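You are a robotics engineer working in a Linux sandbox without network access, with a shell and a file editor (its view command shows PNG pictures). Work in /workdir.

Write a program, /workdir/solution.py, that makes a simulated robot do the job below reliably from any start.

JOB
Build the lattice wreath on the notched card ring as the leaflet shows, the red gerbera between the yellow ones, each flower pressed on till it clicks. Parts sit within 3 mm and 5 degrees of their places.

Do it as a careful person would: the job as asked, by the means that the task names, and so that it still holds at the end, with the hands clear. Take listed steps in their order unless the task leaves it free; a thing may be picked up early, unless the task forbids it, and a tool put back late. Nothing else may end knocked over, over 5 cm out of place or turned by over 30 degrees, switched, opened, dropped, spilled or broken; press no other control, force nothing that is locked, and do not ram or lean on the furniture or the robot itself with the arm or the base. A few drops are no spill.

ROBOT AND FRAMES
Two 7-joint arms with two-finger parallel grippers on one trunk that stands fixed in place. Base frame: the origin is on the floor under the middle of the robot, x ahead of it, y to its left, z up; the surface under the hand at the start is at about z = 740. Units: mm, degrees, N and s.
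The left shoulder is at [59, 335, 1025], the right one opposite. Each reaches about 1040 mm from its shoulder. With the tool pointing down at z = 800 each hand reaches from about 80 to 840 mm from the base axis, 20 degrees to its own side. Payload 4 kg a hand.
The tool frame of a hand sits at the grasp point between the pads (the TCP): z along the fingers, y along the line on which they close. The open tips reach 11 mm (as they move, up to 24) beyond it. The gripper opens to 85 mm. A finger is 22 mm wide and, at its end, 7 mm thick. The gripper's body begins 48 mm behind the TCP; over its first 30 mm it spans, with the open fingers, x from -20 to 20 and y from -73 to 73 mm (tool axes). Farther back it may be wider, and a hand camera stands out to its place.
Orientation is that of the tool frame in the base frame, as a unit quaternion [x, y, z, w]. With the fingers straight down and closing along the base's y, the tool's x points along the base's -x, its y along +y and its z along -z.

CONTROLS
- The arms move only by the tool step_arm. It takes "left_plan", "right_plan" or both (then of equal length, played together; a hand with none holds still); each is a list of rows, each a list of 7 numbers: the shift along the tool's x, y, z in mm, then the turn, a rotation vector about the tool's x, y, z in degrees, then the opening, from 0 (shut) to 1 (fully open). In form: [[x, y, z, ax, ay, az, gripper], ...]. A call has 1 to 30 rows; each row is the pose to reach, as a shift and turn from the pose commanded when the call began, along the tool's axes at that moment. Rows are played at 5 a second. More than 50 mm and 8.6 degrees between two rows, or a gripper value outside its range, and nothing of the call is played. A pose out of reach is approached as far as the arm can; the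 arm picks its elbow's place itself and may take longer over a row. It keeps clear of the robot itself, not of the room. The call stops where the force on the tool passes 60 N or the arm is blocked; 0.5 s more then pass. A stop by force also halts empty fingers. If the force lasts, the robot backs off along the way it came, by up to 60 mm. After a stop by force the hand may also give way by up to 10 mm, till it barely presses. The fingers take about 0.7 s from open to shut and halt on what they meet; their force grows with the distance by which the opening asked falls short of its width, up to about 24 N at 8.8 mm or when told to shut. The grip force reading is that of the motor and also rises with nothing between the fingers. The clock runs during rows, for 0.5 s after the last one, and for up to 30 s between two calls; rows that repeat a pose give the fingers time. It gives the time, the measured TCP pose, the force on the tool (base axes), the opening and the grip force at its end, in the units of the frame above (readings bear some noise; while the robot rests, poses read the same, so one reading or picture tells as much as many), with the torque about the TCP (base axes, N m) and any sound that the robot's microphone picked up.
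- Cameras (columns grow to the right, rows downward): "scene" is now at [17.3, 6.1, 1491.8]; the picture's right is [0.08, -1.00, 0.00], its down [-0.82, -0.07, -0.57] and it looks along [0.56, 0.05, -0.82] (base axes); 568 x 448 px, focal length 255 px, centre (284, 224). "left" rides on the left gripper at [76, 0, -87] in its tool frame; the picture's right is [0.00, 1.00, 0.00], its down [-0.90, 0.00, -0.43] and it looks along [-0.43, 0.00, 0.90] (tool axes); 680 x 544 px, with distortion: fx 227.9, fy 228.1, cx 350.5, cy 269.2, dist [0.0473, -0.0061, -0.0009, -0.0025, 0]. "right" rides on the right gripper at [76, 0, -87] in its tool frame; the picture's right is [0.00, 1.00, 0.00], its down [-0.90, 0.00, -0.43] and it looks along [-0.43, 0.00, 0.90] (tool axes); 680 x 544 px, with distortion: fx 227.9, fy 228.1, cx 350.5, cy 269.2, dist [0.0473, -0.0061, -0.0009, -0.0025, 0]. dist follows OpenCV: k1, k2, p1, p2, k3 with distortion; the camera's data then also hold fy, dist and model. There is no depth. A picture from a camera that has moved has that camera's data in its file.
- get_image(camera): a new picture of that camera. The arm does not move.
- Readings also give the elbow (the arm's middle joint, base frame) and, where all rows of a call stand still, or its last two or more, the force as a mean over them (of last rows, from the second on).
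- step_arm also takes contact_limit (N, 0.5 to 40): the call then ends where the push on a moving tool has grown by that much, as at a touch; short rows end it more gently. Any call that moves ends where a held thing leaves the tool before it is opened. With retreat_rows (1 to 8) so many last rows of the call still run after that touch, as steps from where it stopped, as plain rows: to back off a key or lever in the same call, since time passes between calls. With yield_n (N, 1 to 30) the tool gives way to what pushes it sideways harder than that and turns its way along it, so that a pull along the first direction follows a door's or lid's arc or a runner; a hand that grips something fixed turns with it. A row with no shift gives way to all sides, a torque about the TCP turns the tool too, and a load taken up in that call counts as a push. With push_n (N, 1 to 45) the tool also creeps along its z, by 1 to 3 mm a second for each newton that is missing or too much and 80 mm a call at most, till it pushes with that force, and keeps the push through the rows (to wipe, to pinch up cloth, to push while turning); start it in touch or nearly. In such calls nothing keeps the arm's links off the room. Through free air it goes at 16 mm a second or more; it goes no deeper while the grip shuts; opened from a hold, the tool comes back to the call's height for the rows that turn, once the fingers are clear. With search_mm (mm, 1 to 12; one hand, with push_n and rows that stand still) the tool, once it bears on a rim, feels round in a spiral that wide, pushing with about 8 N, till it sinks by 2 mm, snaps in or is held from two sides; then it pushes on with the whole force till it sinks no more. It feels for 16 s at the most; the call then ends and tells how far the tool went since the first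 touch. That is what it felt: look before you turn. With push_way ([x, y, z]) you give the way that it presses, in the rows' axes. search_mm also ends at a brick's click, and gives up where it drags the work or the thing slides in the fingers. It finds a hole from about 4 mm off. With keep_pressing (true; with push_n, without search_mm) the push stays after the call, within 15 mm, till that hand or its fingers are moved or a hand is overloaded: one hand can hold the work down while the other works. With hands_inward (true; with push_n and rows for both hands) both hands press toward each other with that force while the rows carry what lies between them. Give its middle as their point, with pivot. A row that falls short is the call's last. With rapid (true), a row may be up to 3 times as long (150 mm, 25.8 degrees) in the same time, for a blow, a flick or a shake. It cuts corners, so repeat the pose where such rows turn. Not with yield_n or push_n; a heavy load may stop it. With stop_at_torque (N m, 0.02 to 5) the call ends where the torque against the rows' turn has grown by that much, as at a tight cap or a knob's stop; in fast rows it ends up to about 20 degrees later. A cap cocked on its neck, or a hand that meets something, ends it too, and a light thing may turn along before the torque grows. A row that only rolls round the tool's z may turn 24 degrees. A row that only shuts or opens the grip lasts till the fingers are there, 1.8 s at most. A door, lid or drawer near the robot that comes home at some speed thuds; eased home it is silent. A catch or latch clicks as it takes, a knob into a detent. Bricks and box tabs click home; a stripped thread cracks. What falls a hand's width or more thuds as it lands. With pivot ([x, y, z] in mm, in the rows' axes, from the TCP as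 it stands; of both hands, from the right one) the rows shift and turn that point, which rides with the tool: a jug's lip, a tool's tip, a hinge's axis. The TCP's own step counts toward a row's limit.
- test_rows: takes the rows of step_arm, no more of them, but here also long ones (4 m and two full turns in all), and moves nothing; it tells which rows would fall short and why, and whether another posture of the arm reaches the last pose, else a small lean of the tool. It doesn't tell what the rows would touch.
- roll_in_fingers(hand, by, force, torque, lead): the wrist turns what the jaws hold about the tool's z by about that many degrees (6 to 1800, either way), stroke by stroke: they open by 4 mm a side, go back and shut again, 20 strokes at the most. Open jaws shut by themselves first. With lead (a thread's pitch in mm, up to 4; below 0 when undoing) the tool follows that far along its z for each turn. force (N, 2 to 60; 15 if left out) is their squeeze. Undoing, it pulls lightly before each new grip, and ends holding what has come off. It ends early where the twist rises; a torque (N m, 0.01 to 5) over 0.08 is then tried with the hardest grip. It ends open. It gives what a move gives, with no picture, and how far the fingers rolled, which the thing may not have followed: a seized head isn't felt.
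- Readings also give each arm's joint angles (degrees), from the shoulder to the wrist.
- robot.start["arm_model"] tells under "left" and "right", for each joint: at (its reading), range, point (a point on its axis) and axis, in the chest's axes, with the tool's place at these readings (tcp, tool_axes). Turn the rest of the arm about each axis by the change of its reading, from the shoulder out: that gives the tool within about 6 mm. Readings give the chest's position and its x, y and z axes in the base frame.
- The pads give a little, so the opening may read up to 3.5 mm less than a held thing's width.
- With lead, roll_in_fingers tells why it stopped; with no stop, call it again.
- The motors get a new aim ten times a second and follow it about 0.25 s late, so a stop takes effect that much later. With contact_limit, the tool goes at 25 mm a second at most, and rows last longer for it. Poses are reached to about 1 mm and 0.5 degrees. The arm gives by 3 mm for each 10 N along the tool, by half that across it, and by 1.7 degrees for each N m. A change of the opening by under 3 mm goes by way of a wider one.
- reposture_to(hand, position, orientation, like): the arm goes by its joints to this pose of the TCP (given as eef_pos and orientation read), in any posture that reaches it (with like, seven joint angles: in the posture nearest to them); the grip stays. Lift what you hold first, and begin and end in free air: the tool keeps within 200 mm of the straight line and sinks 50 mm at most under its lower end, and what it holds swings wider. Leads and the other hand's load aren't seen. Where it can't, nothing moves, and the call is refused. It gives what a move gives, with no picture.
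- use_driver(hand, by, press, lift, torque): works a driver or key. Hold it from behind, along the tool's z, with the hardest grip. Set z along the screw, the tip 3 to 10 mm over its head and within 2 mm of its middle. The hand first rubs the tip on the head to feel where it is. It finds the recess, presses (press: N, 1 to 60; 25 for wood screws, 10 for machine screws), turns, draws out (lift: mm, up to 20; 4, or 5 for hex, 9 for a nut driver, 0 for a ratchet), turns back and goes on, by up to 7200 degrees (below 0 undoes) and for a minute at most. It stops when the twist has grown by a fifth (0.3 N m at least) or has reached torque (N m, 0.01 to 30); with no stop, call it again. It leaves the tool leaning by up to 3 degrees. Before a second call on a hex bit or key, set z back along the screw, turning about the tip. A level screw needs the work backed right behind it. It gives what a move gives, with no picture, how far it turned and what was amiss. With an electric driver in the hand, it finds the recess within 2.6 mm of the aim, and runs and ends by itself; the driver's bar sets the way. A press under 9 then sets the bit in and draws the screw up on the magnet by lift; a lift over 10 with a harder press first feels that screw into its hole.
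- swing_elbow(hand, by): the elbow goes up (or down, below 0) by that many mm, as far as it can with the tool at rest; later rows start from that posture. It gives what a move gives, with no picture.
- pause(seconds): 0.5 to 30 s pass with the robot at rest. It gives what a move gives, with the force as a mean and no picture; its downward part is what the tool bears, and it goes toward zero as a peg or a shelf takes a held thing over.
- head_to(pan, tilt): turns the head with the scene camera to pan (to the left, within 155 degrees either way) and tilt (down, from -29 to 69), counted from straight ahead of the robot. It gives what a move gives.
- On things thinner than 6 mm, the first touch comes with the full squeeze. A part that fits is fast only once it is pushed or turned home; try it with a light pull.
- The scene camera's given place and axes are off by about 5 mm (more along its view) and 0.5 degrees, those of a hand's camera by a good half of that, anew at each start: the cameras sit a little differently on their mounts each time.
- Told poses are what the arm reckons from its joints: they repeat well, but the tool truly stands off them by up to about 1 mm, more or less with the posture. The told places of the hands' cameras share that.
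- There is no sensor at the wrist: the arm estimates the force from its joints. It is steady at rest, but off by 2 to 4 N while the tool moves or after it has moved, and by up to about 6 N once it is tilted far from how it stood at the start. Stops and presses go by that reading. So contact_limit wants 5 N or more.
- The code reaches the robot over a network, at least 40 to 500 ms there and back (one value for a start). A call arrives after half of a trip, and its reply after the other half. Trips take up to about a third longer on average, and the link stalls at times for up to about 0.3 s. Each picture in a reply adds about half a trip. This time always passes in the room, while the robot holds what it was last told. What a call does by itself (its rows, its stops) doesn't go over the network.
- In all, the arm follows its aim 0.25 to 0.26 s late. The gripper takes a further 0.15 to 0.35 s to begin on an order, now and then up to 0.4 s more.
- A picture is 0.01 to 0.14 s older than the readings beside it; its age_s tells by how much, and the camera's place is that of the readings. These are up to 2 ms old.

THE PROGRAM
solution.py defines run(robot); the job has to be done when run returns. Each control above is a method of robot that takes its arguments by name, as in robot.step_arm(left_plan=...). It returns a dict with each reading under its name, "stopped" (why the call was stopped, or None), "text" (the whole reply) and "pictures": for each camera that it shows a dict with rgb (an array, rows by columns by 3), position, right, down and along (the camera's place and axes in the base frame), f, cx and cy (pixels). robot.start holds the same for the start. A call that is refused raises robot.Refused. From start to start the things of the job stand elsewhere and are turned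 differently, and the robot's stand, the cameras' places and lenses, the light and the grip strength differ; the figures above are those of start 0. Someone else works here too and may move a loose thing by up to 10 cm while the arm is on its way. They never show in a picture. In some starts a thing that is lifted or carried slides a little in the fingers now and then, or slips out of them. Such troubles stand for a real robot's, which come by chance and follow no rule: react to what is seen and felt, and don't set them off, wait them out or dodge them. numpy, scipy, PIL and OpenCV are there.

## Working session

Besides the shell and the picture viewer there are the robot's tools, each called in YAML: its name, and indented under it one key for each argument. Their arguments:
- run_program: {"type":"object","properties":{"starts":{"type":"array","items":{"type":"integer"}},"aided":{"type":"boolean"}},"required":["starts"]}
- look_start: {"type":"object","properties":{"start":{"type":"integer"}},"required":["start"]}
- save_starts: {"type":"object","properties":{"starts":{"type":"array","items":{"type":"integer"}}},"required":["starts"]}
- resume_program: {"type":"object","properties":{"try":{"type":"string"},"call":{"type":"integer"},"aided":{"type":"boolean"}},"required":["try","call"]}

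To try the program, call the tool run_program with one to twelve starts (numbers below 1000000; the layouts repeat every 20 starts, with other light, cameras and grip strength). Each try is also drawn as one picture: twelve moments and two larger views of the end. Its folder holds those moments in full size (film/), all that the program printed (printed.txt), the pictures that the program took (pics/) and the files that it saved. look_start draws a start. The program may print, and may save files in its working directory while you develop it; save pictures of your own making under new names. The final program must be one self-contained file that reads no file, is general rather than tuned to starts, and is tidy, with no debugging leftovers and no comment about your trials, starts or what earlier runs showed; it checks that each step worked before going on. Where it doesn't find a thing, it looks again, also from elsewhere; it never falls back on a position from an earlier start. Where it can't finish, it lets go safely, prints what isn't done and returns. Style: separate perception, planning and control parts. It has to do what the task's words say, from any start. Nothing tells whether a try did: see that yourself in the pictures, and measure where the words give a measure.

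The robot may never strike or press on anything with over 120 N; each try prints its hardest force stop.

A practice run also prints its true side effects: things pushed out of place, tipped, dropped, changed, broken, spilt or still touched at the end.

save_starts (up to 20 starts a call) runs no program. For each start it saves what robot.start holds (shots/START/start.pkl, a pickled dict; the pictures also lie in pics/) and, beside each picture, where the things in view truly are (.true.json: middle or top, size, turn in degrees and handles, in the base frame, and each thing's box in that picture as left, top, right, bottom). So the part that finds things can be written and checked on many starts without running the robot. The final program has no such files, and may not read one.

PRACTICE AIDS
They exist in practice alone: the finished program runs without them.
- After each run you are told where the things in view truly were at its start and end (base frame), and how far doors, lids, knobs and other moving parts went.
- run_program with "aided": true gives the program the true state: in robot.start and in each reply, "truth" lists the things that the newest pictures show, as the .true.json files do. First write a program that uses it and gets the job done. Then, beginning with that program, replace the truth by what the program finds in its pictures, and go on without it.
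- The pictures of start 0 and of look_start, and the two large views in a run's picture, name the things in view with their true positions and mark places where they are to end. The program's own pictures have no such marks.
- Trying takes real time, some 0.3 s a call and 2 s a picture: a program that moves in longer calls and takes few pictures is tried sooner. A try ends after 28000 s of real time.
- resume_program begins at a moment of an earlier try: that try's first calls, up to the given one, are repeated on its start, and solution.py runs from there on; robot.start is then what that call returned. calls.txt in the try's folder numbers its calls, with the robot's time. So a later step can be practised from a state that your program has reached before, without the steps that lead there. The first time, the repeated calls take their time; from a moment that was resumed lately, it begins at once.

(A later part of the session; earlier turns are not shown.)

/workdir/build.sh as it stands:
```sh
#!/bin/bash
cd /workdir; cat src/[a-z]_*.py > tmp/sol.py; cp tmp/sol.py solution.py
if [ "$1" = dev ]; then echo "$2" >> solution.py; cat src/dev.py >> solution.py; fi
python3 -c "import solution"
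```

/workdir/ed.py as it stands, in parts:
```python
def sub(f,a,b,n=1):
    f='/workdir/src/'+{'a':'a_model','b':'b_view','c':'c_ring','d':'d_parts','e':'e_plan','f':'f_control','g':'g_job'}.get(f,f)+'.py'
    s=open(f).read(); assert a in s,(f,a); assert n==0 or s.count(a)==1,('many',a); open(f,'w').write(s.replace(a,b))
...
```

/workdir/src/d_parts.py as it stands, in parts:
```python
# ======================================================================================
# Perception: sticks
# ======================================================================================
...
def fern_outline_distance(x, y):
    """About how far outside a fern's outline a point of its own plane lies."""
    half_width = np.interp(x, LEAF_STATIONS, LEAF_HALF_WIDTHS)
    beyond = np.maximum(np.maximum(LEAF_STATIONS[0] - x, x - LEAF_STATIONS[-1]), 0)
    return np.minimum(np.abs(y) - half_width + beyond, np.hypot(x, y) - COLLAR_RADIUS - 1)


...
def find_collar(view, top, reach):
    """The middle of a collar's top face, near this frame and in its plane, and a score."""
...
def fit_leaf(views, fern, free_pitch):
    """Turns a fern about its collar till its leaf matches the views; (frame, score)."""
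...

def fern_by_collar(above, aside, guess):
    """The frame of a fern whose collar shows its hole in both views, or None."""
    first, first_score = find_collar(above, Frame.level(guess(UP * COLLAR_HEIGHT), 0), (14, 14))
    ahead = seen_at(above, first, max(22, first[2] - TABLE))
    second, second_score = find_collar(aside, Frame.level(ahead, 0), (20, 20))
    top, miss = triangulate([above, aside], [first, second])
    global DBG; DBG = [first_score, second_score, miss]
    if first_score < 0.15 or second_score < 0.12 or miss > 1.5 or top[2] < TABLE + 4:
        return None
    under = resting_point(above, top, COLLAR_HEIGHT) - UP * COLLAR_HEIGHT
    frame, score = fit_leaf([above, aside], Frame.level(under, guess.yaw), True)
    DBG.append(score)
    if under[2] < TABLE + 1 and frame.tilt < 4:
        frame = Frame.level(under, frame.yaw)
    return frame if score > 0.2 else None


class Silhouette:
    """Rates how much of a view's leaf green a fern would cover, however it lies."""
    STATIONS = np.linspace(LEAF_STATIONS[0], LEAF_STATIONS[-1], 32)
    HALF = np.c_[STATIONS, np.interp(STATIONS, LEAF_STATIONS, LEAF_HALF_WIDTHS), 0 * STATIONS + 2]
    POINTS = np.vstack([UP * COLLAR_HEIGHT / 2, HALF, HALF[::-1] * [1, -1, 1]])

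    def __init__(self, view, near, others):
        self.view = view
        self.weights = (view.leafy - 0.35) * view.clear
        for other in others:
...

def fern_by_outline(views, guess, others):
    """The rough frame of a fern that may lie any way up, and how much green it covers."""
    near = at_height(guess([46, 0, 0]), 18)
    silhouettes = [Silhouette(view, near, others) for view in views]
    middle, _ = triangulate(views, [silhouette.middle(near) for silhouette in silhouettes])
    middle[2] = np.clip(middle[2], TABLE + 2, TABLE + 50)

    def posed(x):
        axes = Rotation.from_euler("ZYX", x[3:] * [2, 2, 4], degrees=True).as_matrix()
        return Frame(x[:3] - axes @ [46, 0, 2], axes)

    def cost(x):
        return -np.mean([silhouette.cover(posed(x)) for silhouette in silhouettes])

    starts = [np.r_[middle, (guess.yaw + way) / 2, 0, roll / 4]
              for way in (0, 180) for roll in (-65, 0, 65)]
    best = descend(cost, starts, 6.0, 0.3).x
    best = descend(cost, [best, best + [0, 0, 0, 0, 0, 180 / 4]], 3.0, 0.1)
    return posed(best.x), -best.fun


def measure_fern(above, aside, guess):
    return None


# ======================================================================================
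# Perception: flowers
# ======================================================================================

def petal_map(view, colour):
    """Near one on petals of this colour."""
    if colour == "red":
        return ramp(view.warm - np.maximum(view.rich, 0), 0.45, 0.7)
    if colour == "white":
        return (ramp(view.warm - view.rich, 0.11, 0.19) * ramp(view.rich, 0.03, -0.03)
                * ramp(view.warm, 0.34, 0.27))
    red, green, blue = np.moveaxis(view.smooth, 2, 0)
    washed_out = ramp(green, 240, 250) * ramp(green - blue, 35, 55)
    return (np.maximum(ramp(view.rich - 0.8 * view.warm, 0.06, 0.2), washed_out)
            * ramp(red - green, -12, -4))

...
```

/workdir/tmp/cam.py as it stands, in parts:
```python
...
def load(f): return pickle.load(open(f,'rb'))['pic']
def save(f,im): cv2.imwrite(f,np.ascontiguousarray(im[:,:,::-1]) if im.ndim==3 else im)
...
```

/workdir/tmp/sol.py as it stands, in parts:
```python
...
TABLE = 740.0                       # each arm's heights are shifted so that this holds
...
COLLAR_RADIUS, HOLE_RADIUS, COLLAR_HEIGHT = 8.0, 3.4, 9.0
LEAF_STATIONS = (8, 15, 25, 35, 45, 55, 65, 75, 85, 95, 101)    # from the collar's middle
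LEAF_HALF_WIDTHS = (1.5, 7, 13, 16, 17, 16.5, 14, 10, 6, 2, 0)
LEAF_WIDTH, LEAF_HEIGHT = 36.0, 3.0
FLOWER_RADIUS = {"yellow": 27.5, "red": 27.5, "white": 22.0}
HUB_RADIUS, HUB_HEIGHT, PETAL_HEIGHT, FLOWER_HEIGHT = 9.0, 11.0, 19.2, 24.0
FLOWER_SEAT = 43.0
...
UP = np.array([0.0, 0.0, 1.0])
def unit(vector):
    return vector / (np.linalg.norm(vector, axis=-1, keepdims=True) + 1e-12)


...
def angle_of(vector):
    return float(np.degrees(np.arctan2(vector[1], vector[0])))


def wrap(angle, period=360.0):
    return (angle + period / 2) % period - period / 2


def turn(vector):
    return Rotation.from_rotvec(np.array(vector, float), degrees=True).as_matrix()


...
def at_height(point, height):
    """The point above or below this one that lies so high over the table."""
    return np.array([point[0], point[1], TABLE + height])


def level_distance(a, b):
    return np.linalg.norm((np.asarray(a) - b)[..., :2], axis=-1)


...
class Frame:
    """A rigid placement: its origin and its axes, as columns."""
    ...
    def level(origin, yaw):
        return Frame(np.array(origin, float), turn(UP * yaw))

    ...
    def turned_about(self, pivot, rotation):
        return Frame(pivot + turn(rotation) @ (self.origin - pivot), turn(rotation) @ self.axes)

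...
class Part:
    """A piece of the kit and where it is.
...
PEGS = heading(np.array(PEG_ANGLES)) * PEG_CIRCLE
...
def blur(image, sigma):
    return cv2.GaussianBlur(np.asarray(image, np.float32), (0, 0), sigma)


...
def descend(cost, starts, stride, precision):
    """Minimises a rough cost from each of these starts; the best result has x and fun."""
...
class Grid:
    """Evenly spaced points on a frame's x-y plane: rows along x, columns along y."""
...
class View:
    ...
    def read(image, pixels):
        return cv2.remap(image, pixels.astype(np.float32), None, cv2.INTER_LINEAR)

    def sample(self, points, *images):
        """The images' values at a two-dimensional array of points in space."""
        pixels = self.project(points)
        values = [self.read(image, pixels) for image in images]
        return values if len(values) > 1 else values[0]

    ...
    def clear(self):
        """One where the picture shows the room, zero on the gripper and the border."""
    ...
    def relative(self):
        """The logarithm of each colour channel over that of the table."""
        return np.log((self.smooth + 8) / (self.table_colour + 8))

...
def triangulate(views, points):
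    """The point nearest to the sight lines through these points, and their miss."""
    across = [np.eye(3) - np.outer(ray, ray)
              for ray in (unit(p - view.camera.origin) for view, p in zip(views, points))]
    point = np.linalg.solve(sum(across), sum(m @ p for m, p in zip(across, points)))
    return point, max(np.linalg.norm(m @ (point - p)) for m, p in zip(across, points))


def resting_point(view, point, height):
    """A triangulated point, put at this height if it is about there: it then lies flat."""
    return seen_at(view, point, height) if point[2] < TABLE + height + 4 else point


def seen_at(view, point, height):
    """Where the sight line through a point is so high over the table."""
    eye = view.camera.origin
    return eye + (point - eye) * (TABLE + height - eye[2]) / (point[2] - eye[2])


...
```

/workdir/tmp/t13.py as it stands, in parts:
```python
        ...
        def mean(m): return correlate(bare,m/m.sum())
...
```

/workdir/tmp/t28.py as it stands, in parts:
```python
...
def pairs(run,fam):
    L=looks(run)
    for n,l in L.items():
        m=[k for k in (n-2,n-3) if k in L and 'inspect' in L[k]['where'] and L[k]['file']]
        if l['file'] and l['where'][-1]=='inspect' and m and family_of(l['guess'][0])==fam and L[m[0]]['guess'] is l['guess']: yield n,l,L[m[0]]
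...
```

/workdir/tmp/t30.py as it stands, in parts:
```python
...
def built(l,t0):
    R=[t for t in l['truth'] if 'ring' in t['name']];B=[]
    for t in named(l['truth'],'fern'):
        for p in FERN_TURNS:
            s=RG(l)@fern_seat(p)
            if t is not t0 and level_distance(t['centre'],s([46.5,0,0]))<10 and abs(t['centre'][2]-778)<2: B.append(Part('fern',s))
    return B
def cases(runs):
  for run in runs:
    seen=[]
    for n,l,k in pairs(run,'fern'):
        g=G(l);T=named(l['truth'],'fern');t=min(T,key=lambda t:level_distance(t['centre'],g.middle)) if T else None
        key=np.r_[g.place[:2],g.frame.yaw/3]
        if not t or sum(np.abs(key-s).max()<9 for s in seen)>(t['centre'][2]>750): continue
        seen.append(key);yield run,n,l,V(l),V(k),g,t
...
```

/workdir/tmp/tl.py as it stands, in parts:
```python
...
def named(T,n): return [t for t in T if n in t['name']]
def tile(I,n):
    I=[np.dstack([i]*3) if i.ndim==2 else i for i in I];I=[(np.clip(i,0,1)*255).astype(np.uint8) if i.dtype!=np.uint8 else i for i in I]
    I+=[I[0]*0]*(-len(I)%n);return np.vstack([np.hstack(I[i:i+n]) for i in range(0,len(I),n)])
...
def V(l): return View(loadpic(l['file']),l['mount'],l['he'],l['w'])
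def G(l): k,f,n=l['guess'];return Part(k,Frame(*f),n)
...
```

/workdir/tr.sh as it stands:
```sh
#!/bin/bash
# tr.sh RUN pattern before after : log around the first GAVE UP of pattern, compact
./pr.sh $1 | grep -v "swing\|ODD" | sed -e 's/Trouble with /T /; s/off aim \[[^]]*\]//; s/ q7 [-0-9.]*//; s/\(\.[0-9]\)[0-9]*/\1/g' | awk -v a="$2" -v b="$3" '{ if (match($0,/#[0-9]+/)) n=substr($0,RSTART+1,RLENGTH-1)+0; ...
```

```bash
cd /workdir; cat tmp/tl.py; cat tmp/t28.py; cat tmp/t30.py; cat f.sh sm.sh
```

```text
import pickle,json,time,glob,os,sys
from sol import *
import sol
from cam import load,save,loadpic
np.set_printoptions(suppress=True,precision=2,linewidth=200)
def start(s):
    d=pickle.load(open(f'../shots/{s}/start.pkl','rb'));T={}
    for c in ['scene','left','right']:
        for t in json.load(open(f'../shots/{s}/pics/000_{c}.true.json'))['things']: T[(t['name'],tuple(t['centre']))]=t
    return {c:View(p,opening=None if c=='scene' else 85) for c,p in d['pictures'].items()},list(T.values())
def named(T,n): return [t for t in T if n in t['name']]
def tile(I,n):
    I=[np.dstack([i]*3) if i.ndim==2 else i for i in I];I=[(np.clip(i,0,1)*255).astype(np.uint8) if i.dtype!=np.uint8 else i for i in I]
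    I+=[I[0]*0]*(-len(I)%n);return np.vstack([np.hstack(I[i:i+n]) for i in range(0,len(I),n)])
def looks(run):
    """list of dicts with 'view' (lazy) for a run folder"""
    d=sorted(glob.glob(f'../runs/{run}*'),key=len)[0]
    L=pickle.load(open(d+'/log.pkl','rb'))
    F={h:sorted([f for f in glob.glob(d+f'/pics/*_{h}.png') if not f.split('/')[-1].startswith('000')],key=lambda f:int(f.split('/')[-1].split('_')[0])) for h in SIDE}
    k={h:0 for h in SIDE}
    for l in L:
        h=l['hand']
        j=k[h]
        while j<len(F[h]) and np.abs(np.array(json.load(open(F[h][j][:-4]+'.json'))['position'])-l['told']).max()>0.2: j+=1
        if j<len(F[h]): l['file']=F[h][j];k[h]=j+1
        else: l['file']=None
    return {l['n']:l for l in L}
def V(l): return View(loadpic(l['file']),l['mount'],l['he'],l['w'])
def G(l): k,f,n=l['guess'];return Part(k,Frame(*f),n)
def RG(l): return Frame(*l['ring'])
def draw(v,P,im=None,c=(255,0,0),s=1):
    im=cv2.resize(v.rgb,None,fx=s,fy=s,interpolation=cv2.INTER_CUBIC) if im is None else im
    px=(v.project(np.array(P,float))+.5)*s-.5
    for p in px.reshape(-1,2): cv2.circle(im,tuple((p*16).round().astype(int)),24,c,-1,cv2.LINE_AA,4)
    return im
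def tstick(t):
    L=STICK_LENGTH['long' if 'long' in t['name'] else 'short'];c=np.array(t['centre'],float);h=heading(float(t['yaw']));return c-h*L/2,c+h*L/2
"""inspect pairs: run:n-range, family -> crops with measured outline"""
from tl import *
def pairs(run,fam):
    L=looks(run)
    for n,l in L.items():
        m=[k for k in (n-2,n-3) if k in L and 'inspect' in L[k]['where'] and L[k]['file']]
        if l['file'] and l['where'][-1]=='inspect' and m and family_of(l['guess'][0])==fam and L[m[0]]['guess'] is l['guess']: yield n,l,L[m[0]]
def crop(v,c,p,txt,sz=220,s=1.0):
    im=cv2.resize(v.rgb,None,fx=s,fy=s,interpolation=cv2.INTER_CUBIC)
    if p is not None: im=draw(v,p.outline[::2],im,c=(255,0,255),s=s)
    c=(v.project(c)*s).astype(int);im=cv2.getRectSubPix(im,(sz,sz),(int(c[0]),int(c[1])));cv2.putText(im,txt,(2,12),0,.42,(255,255,255),1);return im
if __name__=='__main__':
    I=[]
    for run in sys.argv[1:]:
        seen=[]
        for n,l,k in pairs(run,'fern'):
            g=G(l);T=named(l['truth'],'fern');t=min(T,key=lambda t:level_distance(t['centre'],g.middle)) if T else None
            key=np.r_[g.place[:2],g.frame.yaw/3]
            if any(np.abs(key-s).max()<9 for s in seen): continue
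            seen.append(key)
            a,b=V(l),V(k);p=measure_fern(a,b,g)
            ok=p and t and np.linalg.norm(p.frame([46.5,0,4.5])-t['centre'])<4
            if ok: continue
            print(run,n,'guess',g.place[:2],g.frame.yaw.__round__(),'true',t and (t['centre'],t['yaw'],t['tilt']),'est',p and (p.frame([46.5,0,4.5]).round(),round(p.frame.yaw),round(p.frame.tilt)))
            I+=[crop(v,g.frame([20,0,10]),p,f'{run[9:]} #{n}') for v in (a,b)]
    save('o.png',tile(I,8))
from t28 import *
def built(l,t0):
    R=[t for t in l['truth'] if 'ring' in t['name']];B=[]
    for t in named(l['truth'],'fern'):
        for p in FERN_TURNS:
            s=RG(l)@fern_seat(p)
            if t is not t0 and level_distance(t['centre'],s([46.5,0,0]))<10 and abs(t['centre'][2]-778)<2: B.append(Part('fern',s))
    return B
def cases(runs):
  for run in runs:
    seen=[]
    for n,l,k in pairs(run,'fern'):
        g=G(l);T=named(l['truth'],'fern');t=min(T,key=lambda t:level_distance(t['centre'],g.middle)) if T else None
        key=np.r_[g.place[:2],g.frame.yaw/3]
        if not t or sum(np.abs(key-s).max()<9 for s in seen)>(t['centre'][2]>750): continue
        seen.append(key);yield run,n,l,V(l),V(k),g,t
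if __name__=='__main__':
  I=[]
  for run,n,l,a,b,g,t in cases(sys.argv[1:]):
        f=fern_by_collar(a,b,g.frame);d=np.array(sol.DBG);t0=time.time();o,c=fern_by_outline([a,b],g.frame,built(l,t));t0=time.time()-t0
        e=lambda f:'--' if f is None else '%4.1f y%4.0f t%3.0f'%(np.linalg.norm(f([46.5,0,4.5])-t['centre']),wrap(f.yaw-t['yaw']),f.tilt)
        print(run[1:3],run[9:],n,'z%d t%d'%(t['centre'][2],t['tilt']),'|',e(f),d,'|',e(o),round(c),'%.1fs'%t0*(t0>3))
#!/bin/bash
./tr.sh $1 $2 $3 | grep -v "FORCE None\|thud\|lower \|release " | sed 's/true-est.*//; s/ L 0.0//; s/\.[0-9]\?\([] ]\)/\1/g; s/in hand //' | uniq -c | sed 's/^ *1 //'
#!/bin/bash
# troubles of each start of a run
for d in /workdir/runs/$1_start*; do echo "== $(basename $d)"; grep -E "^(Trouble|Stopped|The wreath|Traceback|Not |[A-Za-z]*Error)|thud" $d/printed.txt | cut -c1-150 | uniq -c; done
```

```bash
cd /workdir; ./build.sh; cd tmp; export OMP_NUM_THREADS=1; cat > t31.py <<'E'
from t28 import *
I=[]
for a in sys.argv[1:]:
    run,ns=a.split(':');ns=list(map(int,ns.split(',')))
    P=list(pairs(run,'fern'))
    for m in ns:
        n,l,k=min(P,key=lambda p:abs(p[0]-m))
        g=G(l);t=min(named(l['truth'],'fern'),key=lambda t:level_distance(t['centre'],g.middle))
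        print(run,n,t['centre'],t['yaw'],t['tilt'],t.get('size'))
        gr=Grid(Frame.level(t['centre'],t['yaw']-90),32,66,3.5)
        I+=[v.sample(gr.points,v.rgb) for v in (V(l),V(k))]
save('o.png',tile(I,2))
E
python3 t31.py 015_start38:398,340,554 015_start32:400
```

```text
015_start38 398 [688.0, -52.0, 742.0] 56.0 177 [109.0, 40.0, 9.0]
015_start38 344 [484.0, 119.0, 778.0] 9.0 0 [109.0, 40.0, 9.0]
015_start38 554 [494.0, 88.0, 766.0] 5.0 133 [109.0, 40.0, 9.0]
015_start32 395 [533.0, -110.0, 759.0] 175.0 90 [109.0, 40.0, 9.0]
```

View /workdir/tmp/o.png

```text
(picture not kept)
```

```bash
cd /workdir; cat > /tmp/e1.py <<'E'
import sys; sys.path.insert(0,'/workdir')
from ed import *
s=open('/workdir/src/d_parts.py').read()
a=s.index('def fern_by_collar'); b=s.index('class Silhouette')
s=s[:a]+'''def fern_by_collar(above, aside, guess):
    """The frame of a fern whose collar shows its hole in both views, and a score."""
    first, first_score = find_collar(above, Frame.level(guess(UP * COLLAR_HEIGHT), 0), (14, 14))
    ahead = seen_at(above, first, max(22, first[2] - TABLE))
    second, second_score = find_collar(aside, Frame.level(ahead, 0), (20, 20))
    top, miss = triangulate([above, aside], [first, second])
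    if first_score < 0.15 or second_score < 0.12 or miss > 1.5 or top[2] < TABLE + 4:
        return guess, 0.0
    under = resting_point(above, top, COLLAR_HEIGHT) - UP * COLLAR_HEIGHT
    frame, score = fit_leaf([above, aside], Frame.level(under, guess.yaw), True)
    lies_flat = under[2] < TABLE + 1 and frame.tilt < 4
    return Frame.level(under, frame.yaw) if lies_flat else frame, score


def midrib_height(views, fern):
    """At which height over the fern's lower face the two views agree on its midrib."""
    def agreement(height):
        strip = Grid(fern @ Frame.level([28, 0, height], 0), 19, 4, 2)
        a, b = (np.diff(blur(view.sample(strip.points, view.relative), 0.7), axis=1)
                for view in views)
        return unit(a.ravel()) @ unit(b.ravel())

    return max(np.arange(0, COLLAR_HEIGHT + 0.1, 0.5), key=agreement)


'''+s[b:]
a=s.index('def fern_by_outline'); b=s.index('# ======================================================================================\n# Perception: flowers')
s=s[:a]+'''def fern_by_outline(views, guess, others):
    """The rough frame of a fern that may lie at any slant, and how much green it covers."""
    near = at_height(guess(LEAF_MIDDLE), 18)
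    silhouettes = [Silhouette(view, near, others) for view in views]
    middle, _ = triangulate(views, [silhouette.middle(near) for silhouette in silhouettes])
    middle[2] = np.clip(middle[2], TABLE + 2, TABLE + 50)

    def posed(x):
        axes = Rotation.from_euler("ZYX", x[3:] * [2, 2, 4], degrees=True).as_matrix()
        return Frame(x[:3] - axes @ LEAF_MIDDLE, axes)

    def cost(x):
        unlikely = max(0, TABLE - x[2], x[2] - TABLE - 55, posed(x).tilt - 88)
        return 100 * unlikely - np.mean([silhouette.cover(posed(x)) for silhouette in silhouettes])

    starts = [np.r_[middle, (guess.yaw + way) / 2, 0, roll / 4]
              for way in (0, 180) for roll in (-60, 0, 60)]
    best = descend(cost, [descend(cost, starts, 6.0, 0.3).x], 3.0, 0.1)
    return posed(best.x), -best.fun


def measure_fern(above, aside, guess, built, free_pegs):
    """A fern's pose, from a view from over it and one from the side.

    One that fell may be on a free peg, upside down, or so askew that its pose is doubtful.
    """
    views, good = [above, aside], 0.57
    frame, score = fern_by_collar(above, aside, guess.frame)
    if score < good:
        rough, cover = fern_by_outline(views, guess.frame, [p for p in built if p.kind == "fern"])
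        middle = rough(LEAF_MIDDLE)
        fits = [fern_by_collar(*views, rough.turned_about(middle, UP * way)) for way in (0, 180)]
        fits += [fit_leaf(views, Frame.level(peg, angle_of(middle - peg)), True)
                 for peg in free_pegs if level_distance(peg, middle) < 75]
        frame, score = max(fits, key=lambda fit: fit[1])
        if score < good:
            return Part("fern", rough, doubtful=True) if cover > 500 else None
    if midrib_height(views, frame) > 5:
        frame = frame @ Frame(UP * COLLAR_HEIGHT, turn([180, 0, 0]))
    return Part("fern", frame)


'''+s[b:]
open('/workdir/src/d_parts.py','w').write(s)
sub('a','LEAF_WIDTH, LEAF_HEIGHT = 36.0, 3.0\n','LEAF_WIDTH, LEAF_HEIGHT = 36.0, 3.0\nLEAF_MIDDLE = np.array([46.0, 0.0, 2.0])\n')
E
python3 /tmp/e1.py; ./build.sh; cd tmp; export OMP_NUM_THREADS=1
cat > t32.py <<'E'
from t30 import *
def free(l,t):
    B=built(l,t);S=[RG(l)(PEGS[p]+UP*34) for p in range(5)]
    return [s for s in S if not any(level_distance(b.place,s)<5 for b in B)]
_mh=sol.midrib_height;H=[]
def mh(v,f): H.append(_mh(v,f));return H[-1]
sol.midrib_height=mh
_o=sol.fern_by_outline;C=[]
def o(*a): r=_o(*a);C.append(round(r[1]));return r
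sol.fern_by_outline=o
if __name__=='__main__':
  HH=[]
  for run,n,l,a,b,g,t in cases(sys.argv[1:]):
    H.clear();C.clear();t0=time.time();p=measure_fern(a,b,g,built(l,t),free(l,t));t0=time.time()-t0
    if p: t=min(named(l['truth'],'fern'),key=lambda t:level_distance(t['centre'],p.middle))
    err=p and np.linalg.norm(p.frame([46.5,0,4.5])-t['centre'])
    if p and not C and err<3 and t['tilt']<20 and H[0]<4: HH+=H;continue
    print(run[1:3],run[9:],n,'z%d t%d'%(t['centre'][2],t['tilt']),'d%d|'%level_distance(t['centre'],g.middle),p and '%.1f y%.0f t%.0f'%(err,wrap(p.frame.yaw-t['yaw']),p.frame.tilt),'DOUBT'*bool(p and p.doubtful),H and float(H[0]),C,'%.0fs'%t0*(t0>4))
  print(np.unique(HH,return_counts=True))
E
R=$(cd ../runs; ls -d 015_start*); R2=$(cd ../runs; ls -d 014_start* 013_start*); (python3 t32.py $R > o1.txt 2>&1 &  python3 t32.py $R2 > o2.txt 2>&1; wait); cat o1.txt o2.txt
```

```text
15 32 261 z744 t0 d4| 1.1 y0 t0  4.0 [] 
15 32 279 z744 t0 d7| 2.2 y-0 t0  4.5 [] 
15 32 335 z759 t90 d6| None  [] [97] 
15 32 347 z759 t90 d6| None  [] [84] 
15 33 246 z744 t0 d5| 2.7 y1 t180  5.5 [] 
15 33 260 z742 t177 d6| 3.5 y-1 t180  7.5 [] 
15 33 302 z744 t0 d13| 1.4 y-0 t180  5.5 [] 
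15 33 327 z744 t0 d4| 1.8 y0 t0  4.5 [] 
15 34 262 z744 t0 d3| 1.0 y0 t0  5.0 [] 
15 34 290 z744 t0 d4| 1.8 y0 t0  5.0 [] 
15 34 320 z744 t0 d4| 1.1 y0 t180  5.5 [] 
15 34 340 z744 t0 d3| 0.9 y1 t0  5.0 [] 
15 34 352 z763 t0 d8| 2.2 y2 t3  5.0 [] 
15 34 367 z766 t26 d16| 4.1 y0 t28 DOUBT [] [1373] 
15 34 374 z766 t26 d19| 2.6 y0 t24 DOUBT [] [1283] 
15 34 383 z766 t26 d14| 4.1 y1 t25 DOUBT [] [1366] 
15 35 257 z744 t0 d3| 0.8 y1 t0  5.0 [] 
15 35 269 z744 t0 d5| 0.6 y0 t0  4.0 [] 
15 35 286 z744 t0 d2| 0.7 y1 t180  6.0 [] 
15 35 307 z744 t0 d6| 0.8 y-0 t180  6.0 [] 
15 35 320 z763 t0 d2| 1.3 y0 t2  4.0 [] 
15 35 338 z744 t0 d4| 0.8 y0 t180  5.5 [] 
15 36 243 z744 t0 d5| 0.5 y-0 t0  4.5 [] 
15 36 294 z744 t0 d3| 1.4 y-1 t0  4.5 [] 
15 36 307 z778 t0 d12| 0.7 y1 t2  2.5 [1939] 
15 36 338 z763 t0 d17| 1.2 y-0 t0  3.5 [1635] 
15 36 381 z744 t0 d3| 1.2 y-0 t0  4.5 [] 
15 36 485 z778 t0 d47| 0.8 y0 t0  3.5 [1487] 
15 36 494 z744 t0 d3| 0.6 y1 t180  7.5 [] 
15 36 514 z744 t0 d3| 0.9 y0 t0  4.5 [] 
15 37 233 z744 t0 d2| 1.8 y-0 t0  4.5 [] 
15 37 274 z746 t1 d4| 2.1 y0 t0  4.0 [] 
15 37 287 z744 t0 d3| 1.9 y0 t180  8.0 [] 
15 37 305 z744 t0 d3| 1.5 y0 t0  5.0 [] 
15 37 324 z744 t0 d3| 1.5 y0 t180  5.5 [] 
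15 37 350 z778 t0 d6| 1.4 y-1 t2  4.0 [] 
15 37 379 z744 t0 d3| 1.0 y-0 t0  5.0 [] 
15 37 392 z763 t0 d2| 1.1 y0 t2  4.0 [] 
15 37 410 z744 t0 d4| 0.5 y1 t0  4.5 [] 
15 38 257 z744 t0 d4| 1.2 y-0 t0  5.0 [] 
15 38 288 z744 t0 d5| 1.2 y0 t180  5.5 [] 
15 38 305 z744 t0 d5| 1.6 y0 t0  4.5 [] 
15 38 344 z778 t0 d5| 1.4 y-0 t0  3.5 [1958] 
15 38 350 z778 t0 d5| 1.2 y-0 t0  0.0 [1985] 
15 38 362 z778 t0 d7| 1.8 y-1 t1  3.5 [1862] 
15 38 368 z778 t0 d12| 1.2 y-0 t0  0.0 [1678] 
15 38 385 z744 t0 d3| 2.2 y0 t180  6.0 [] 
15 38 398 z742 t177 d5| 3.0 y-0 t180  6.0 [] 
15 38 478 z778 t0 d3| 3.1 y2 t2  2.0 [2182] 
15 38 499 z778 t0 d10| 4.8 y-2 t3  2.0 [3169] 
15 38 554 z766 t133 d6| 6.7 y-2 t48 DOUBT [] [585] 
15 38 560 z766 t133 d10| 6.4 y-2 t44 DOUBT [] [1376] 
15 38 605 z778 t0 d18| 2.9 y2 t0  3.0 [1715] 
15 38 611 z778 t0 d16| 2.8 y3 t0  0.0 [1641] 
15 38 702 z748 t4 d3| 2.3 y0 t5  5.0 [] 
15 39 260 z744 t0 d2| 0.6 y0 t0  5.0 [] 
15 39 275 z778 t0 d3| 0.7 y1 t0  2.0 [1340] 
15 39 283 z778 t0 d12| 1.8 y-0 t2  1.5 [1166] 
15 39 289 z778 t0 d5| 0.6 y0 t0  2.5 [1552] 
15 39 301 z778 t0 d12| 0.6 y-0 t0  3.0 [1629] 
15 39 313 z744 t0 d4| 1.2 y0 t0  5.0 [] 
15 39 356 z744 t0 d2| 1.5 y0 t0  5.0 [] 
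15 39 458 z744 t0 d5| 1.4 y0 t0  4.0 [] 
15 39 559 z778 t0 d6| 1.5 y0 t0  4.0 [] 
15 39 616 z744 t0 d4| 0.6 y0 t0  5.0 [] 
15 40 254 z744 t0 d4| 0.8 y1 t0  5.0 [] 
15 40 295 z744 t0 d4| 1.0 y0 t0  4.0 [] 
15 40 347 z744 t0 d3| 0.6 y0 t0  5.0 [] 
15 40 366 z744 t0 d3| 0.6 y1 t0  4.0 [] 
15 42 252 z744 t0 d2| 0.9 y-0 t180  5.5 [] 
15 42 266 z744 t0 d4| 0.7 y-1 t0  4.0 [] 
15 42 284 z744 t0 d4| 1.0 y0 t0  5.0 [] 
15 42 303 z744 t0 d4| 0.6 y0 t0  4.5 [] 
15 43 255 z744 t0 d4| 1.4 y1 t180  6.0 [] 
15 43 297 z744 t0 d4| 1.1 y-0 t180  5.5 [] 
15 43 315 z744 t0 d7| 0.8 y0 t0  4.5 [] 
15 48 339 z744 t0 d5| 0.8 y0 t180  6.0 [] 
(array([0. , 0.5, 1.5, 2. , 2.5, 3. , 3.5]), array([ 8,  1,  3,  3,  7,  5, 13]))
13 10 374 z744 t0 d8| 0.7 y1 t0  4.0 [] 
13 10 415 z744 t0 d4| 1.2 y1 t0  4.0 [] 
13 13 251 z744 t0 d6| 1.9 y0 t0  4.5 [] 
13 13 265 z744 t0 d5| 1.4 y0 t0  5.0 [] 
13 13 297 z744 t0 d6| 1.3 y1 t180  5.5 [] 
13 13 347 z744 t0 d4| 0.7 y0 t0  4.0 [] 
13 13 385 z744 t0 d3| 0.6 y0 t0  4.0 [] 
13 13 491 z778 t0 d12| 3.1 y0 t4 DOUBT [] [1794] 
13 13 499 z778 t0 d6| 2.3 y0 t2 DOUBT [] [1931] 
13 15 274 z744 t0 d3| 1.3 y1 t0  5.0 [] 
13 15 287 z744 t0 d5| 0.9 y-1 t0  4.0 [] 
13 17 280 z744 t0 d6| 0.7 y0 t0  4.0 [] 
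13 17 297 z744 t0 d8| 1.2 y-0 t0  5.0 [] 
13 17 329 z763 t0 d0| 0.9 y1 t2  4.0 [] 
13 17 348 z744 t0 d6| 1.5 y0 t180  5.5 [] 
13 18 250 z744 t0 d5| 0.5 y0 t0  5.0 [] 
13 18 287 z744 t0 d2| 1.7 y0 t0  4.0 [] 
13 4 240 z744 t0 d4| 1.2 y-0 t0  4.5 [] 
13 4 257 z744 t0 d5| 0.8 y0 t0  4.5 [] 
13 4 270 z744 t0 d4| 1.0 y0 t180  6.0 [] 
13 4 321 z744 t0 d3| 1.3 y-0 t0  5.0 [] 
13 7 260 z744 t0 d11| 1.0 y1 t0  4.5 [] 
13 7 310 z744 t0 d3| 0.5 y0 t180  6.0 [] 
13 7 329 z744 t0 d3| 0.8 y-0 t0  4.0 [] 
13 7 342 z744 t0 d3| 0.7 y1 t0  4.0 [] 
13 7 355 z744 t0 d4| 0.7 y0 t0  5.0 [] 
14 20 254 z744 t0 d4| 0.9 y0 t0  5.0 [] 
14 20 272 z744 t0 d2| 0.7 y0 t0  4.0 [] 
14 20 312 z744 t0 d3| 1.5 y0 t0  4.0 [] 
14 21 245 z744 t0 d2| 1.1 y0 t0  4.5 [] 
14 21 262 z744 t0 d7| 1.6 y-0 t0  5.0 [] 
14 21 282 z744 t0 d2| 1.0 y-0 t0  5.0 [] 
14 21 301 z744 t0 d1| 2.5 y-0 t0  4.5 [] 
14 22 283 z744 t0 d2| 1.0 y0 t180  5.5 [] 
14 22 327 z744 t0 d1| 0.6 y-0 t0  4.0 [] 
14 22 357 z744 t0 d2| 0.9 y0 t0  4.0 [] 
14 23 285 z744 t0 d4| 0.9 y0 t180  5.5 [] 
14 23 321 z744 t0 d3| 1.1 y0 t180  5.5 [] 
14 23 341 z744 t0 d4| 0.9 y0 t0  5.0 [] 
14 24 243 z744 t0 d10| 0.8 y0 t180  5.5 [] 
14 24 261 z744 t0 d3| 0.5 y-1 t0  4.0 [] 
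14 24 279 z744 t0 d3| 0.9 y-0 t180  6.0 [] 
14 24 296 z745 t1 d5| 0.5 y0 t0  5.0 [] 
14 25 238 z744 t0 d4| 0.6 y0 t0  5.0 [] 
14 25 257 z744 t0 d5| 1.3 y0 t0  4.5 [] 
14 25 294 z744 t0 d2| 1.2 y-0 t0  4.5 [] 
14 26 263 z744 t0 d19| 1.0 y0 t0  5.0 [] 
14 26 283 z744 t0 d3| 0.8 y-0 t180  5.5 [] 
14 26 304 z744 t0 d3| 1.1 y0 t0  4.5 [] 
14 27 249 z744 t0 d2| 0.9 y1 t0  4.5 [] 
14 27 266 z744 t0 d3| 1.0 y0 t180  6.5 [] 
14 28 296 z744 t0 d3| 0.7 y0 t0  5.0 [] 
14 28 309 z744 t0 d3| 0.5 y0 t180  5.5 [] 
14 28 328 z744 t0 d2| 0.8 y0 t0  5.0 [] 
14 28 358 z744 t0 d3| 1.3 y0 t0  5.0 [] 
14 29 264 z744 t0 d7| 0.7 y-0 t180  5.5 [] 
14 29 293 z744 t0 d4| 1.1 y-0 t180  5.5 [] 
14 30 276 z744 t0 d4| 0.9 y0 t0  5.0 [] 
14 30 293 z744 t0 d3| None  [] [436] 
14 30 330 z744 t0 d3| 1.1 y0 t0  4.5 [] 
14 31 254 z744 t0 d7| 0.7 y0 t0  5.0 [] 
14 31 285 z744 t0 d8| 1.7 y0 t0  5.0 [] 
14 31 303 z744 t0 d3| 0.6 y0 t0  4.0 [] 
(array([0. , 0.5, 1. , 1.5, 2. , 2.5, 3. , 3.5]), array([ 5,  1,  2,  1,  2,  4,  8, 10]))
```

```bash
cd /workdir/tmp; export OMP_NUM_THREADS=1
cat > t33.py <<'E'
from t30 import *
D=[]
for run,n,l,a,b,g,t in cases(sys.argv[2:]):
    f,s=fern_by_collar(a,b,g.frame)
    if s<0.57: continue
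    t=min(named(l['truth'],'fern'),key=lambda t:level_distance(t['centre'],f([46,0,0])))
    for v in (a,b):
        for k in list(v.__dict__):
            if k in ('smooth','relative','warm','rich','leafy','clear','bare'): del v.__dict__[k]
    D.append((run,n,a,b,f,t))
pickle.dump(D,open(sys.argv[1],'wb'))
E
R=$(cd ../runs; ls -d 015_start*); R2=$(cd ../runs; ls -d 014_start* 013_start*); (python3 t33.py fa.pkl $R &  python3 t33.py fb.pkl $R2; wait)
cat > t34.py <<'E'
from tl import *
D=pickle.load(open('fa.pkl','rb'))+pickle.load(open('fb.pkl','rb'))
X=[10,13,17,22,30,40,50,60,70,80,90,98];HS=np.arange(-3,12.1,.5)
def prof(a,b,f,hw):
    out=[]
    for x in X:
        def ag(h):
            g=Grid(f@Frame.level([x,0,h],0),1.5 if x<20 else 4,hw(x),2)
            p,q=(np.diff(blur(v.sample(g.points,np.dstack([v.relative[...,1],3*v.rich,3*v.warm])),.7),axis=1) for v in (a,b))
            return unit(p.ravel())@unit(q.ravel())
        out.append(max(HS,key=ag))
    return out
for name,hw in (('all',lambda x:np.interp(x,LEAF_STATIONS,LEAF_HALF_WIDTHS)+5),('rib',lambda x:3.5)):
    U=[]
    for run,n,a,b,f,t in D:
        if t['tilt']>90: print(name,'flipped',np.array(prof(a,b,f,hw)),f.tilt)
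        elif t['centre'][2]<745 and len(U)<40: U.append(prof(a,b,f,hw))
    print(name,np.percentile(U,[10,50,90],axis=0))
I=[]
for run,n,a,b,f,t in [d for d in D if d[5]['tilt']>90]+D[3:50:16]:
    gr=Grid(f@Frame.level([46,0,9],-90),26,60,4)
    I+=[v.sample(gr.points,v.rgb) for v in (a,b)]
save('o.png',tile(I,2))
E
python3 t34.py
```

```text
all flipped [8.  8.  8.  7.5 6.5 6.  5.5 5.  5.  4.5 4.  4. ] 0.0
all flipped [8.5 8.5 8.  8.  7.5 7.  6.5 6.  6.  5.5 5.  5.5] 8.537736462515939e-07
all [[2.45 2.5  2.5  3.   3.   3.   3.5  3.45 3.   2.5  2.5  1.5 ]
 [3.5  3.   3.5  3.5  3.75 4.   4.   4.   3.5  3.5  3.   2.5 ]
 [4.05 4.   4.   4.05 4.5  4.5  4.5  4.5  4.05 4.   3.55 3.05]]
rib flipped [10.   9.5  9.   8.5  7.5  7.   6.5  6.5  6.   5.   4.5  4. ] 0.0
rib flipped [8.  8.5 8.  8.5 8.  8.  7.5 7.  6.5 6.5 5.  5.5] 8.537736462515939e-07
rib [[2.5  2.45 2.45 2.5  2.45 2.   1.5  2.5  2.   2.35 2.5  1.5 ]
 [3.75 3.5  3.5  3.5  3.   3.   3.   3.   3.   3.   3.5  2.5 ]
 [4.55 4.5  4.5  4.5  4.5  4.05 3.55 4.05 4.05 4.05 4.   3.05]]
```

View /workdir/tmp/o.png

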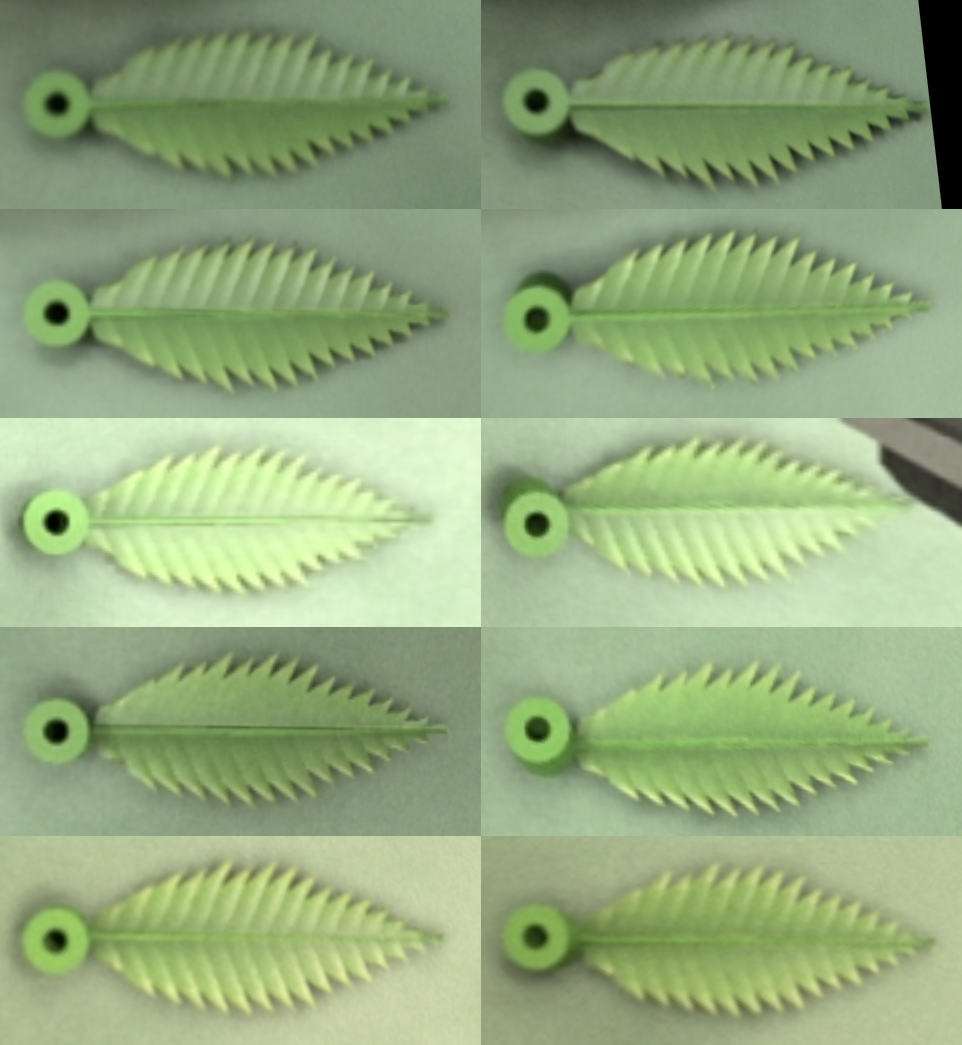

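```bash
cd /workdir; cat > /tmp/e1.py <<'E'
import sys; sys.path.insert(0,'/workdir')
from ed import *
s=open('/workdir/src/d_parts.py').read()
a=s.index('def midrib_height'); b=s.index('class Silhouette')
s=s[:a]+'''def leaf_base_height(views, fern):
    """At which height over the collar's lower face the two views agree on the leaf's base."""
    def slopes(view, points):
        green, rich, warm = view.sample(points, view.relative[..., 1].copy(), view.rich, view.warm)
        images = blur(np.dstack([green, 3 * rich, 3 * warm]), 0.7)
        return unit(np.ravel(np.gradient(images, axis=(0, 1)) * on_leaf[..., None]))

    def agreement(height):
        first, second = (slopes(view, patch.points + fern.axes[:, 2] * height) for view in views)
        return first @ second

    patch = Grid(fern @ Frame.level([19, 0, 0], 0), 8, 16, 2)
    on_leaf = fern_outline_distance(*np.meshgrid(patch.x + 19, patch.y, indexing="ij")) < 2
    return max(np.arange(0, COLLAR_HEIGHT + 1, 0.5), key=agreement)


'''+s[b:]
s=s.replace('if midrib_height(views, frame) > 5:','if leaf_base_height(views, frame) > 6:')
open('/workdir/src/d_parts.py','w').write(s)
E
python3 /tmp/e1.py; ./build.sh; cd tmp; export OMP_NUM_THREADS=1
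cat > t35.py <<'E'
from tl import *
D=pickle.load(open('fa.pkl','rb'))+pickle.load(open('fb.pkl','rb'))
H=[]
for run,n,a,b,f,t in D:
    h=leaf_base_height([a,b],f)
    if t['tilt']>90 or h>5: print(run,n,t['centre'],t['tilt'],h)
    else: H.append(h)
print(np.unique(H,return_counts=True))
E
python3 t35.py; sed -i 's/midrib_height/leaf_base_height/g; s/H\[0\]<4:/H[0]<5.2:/' t32.py; python3 t31.py 014_start30:293 013_start13:491 015_start38:499
```

```text
Still running in the background as job /tmp/bash_jobs.1000/435089424f28 (pid 7347).
```

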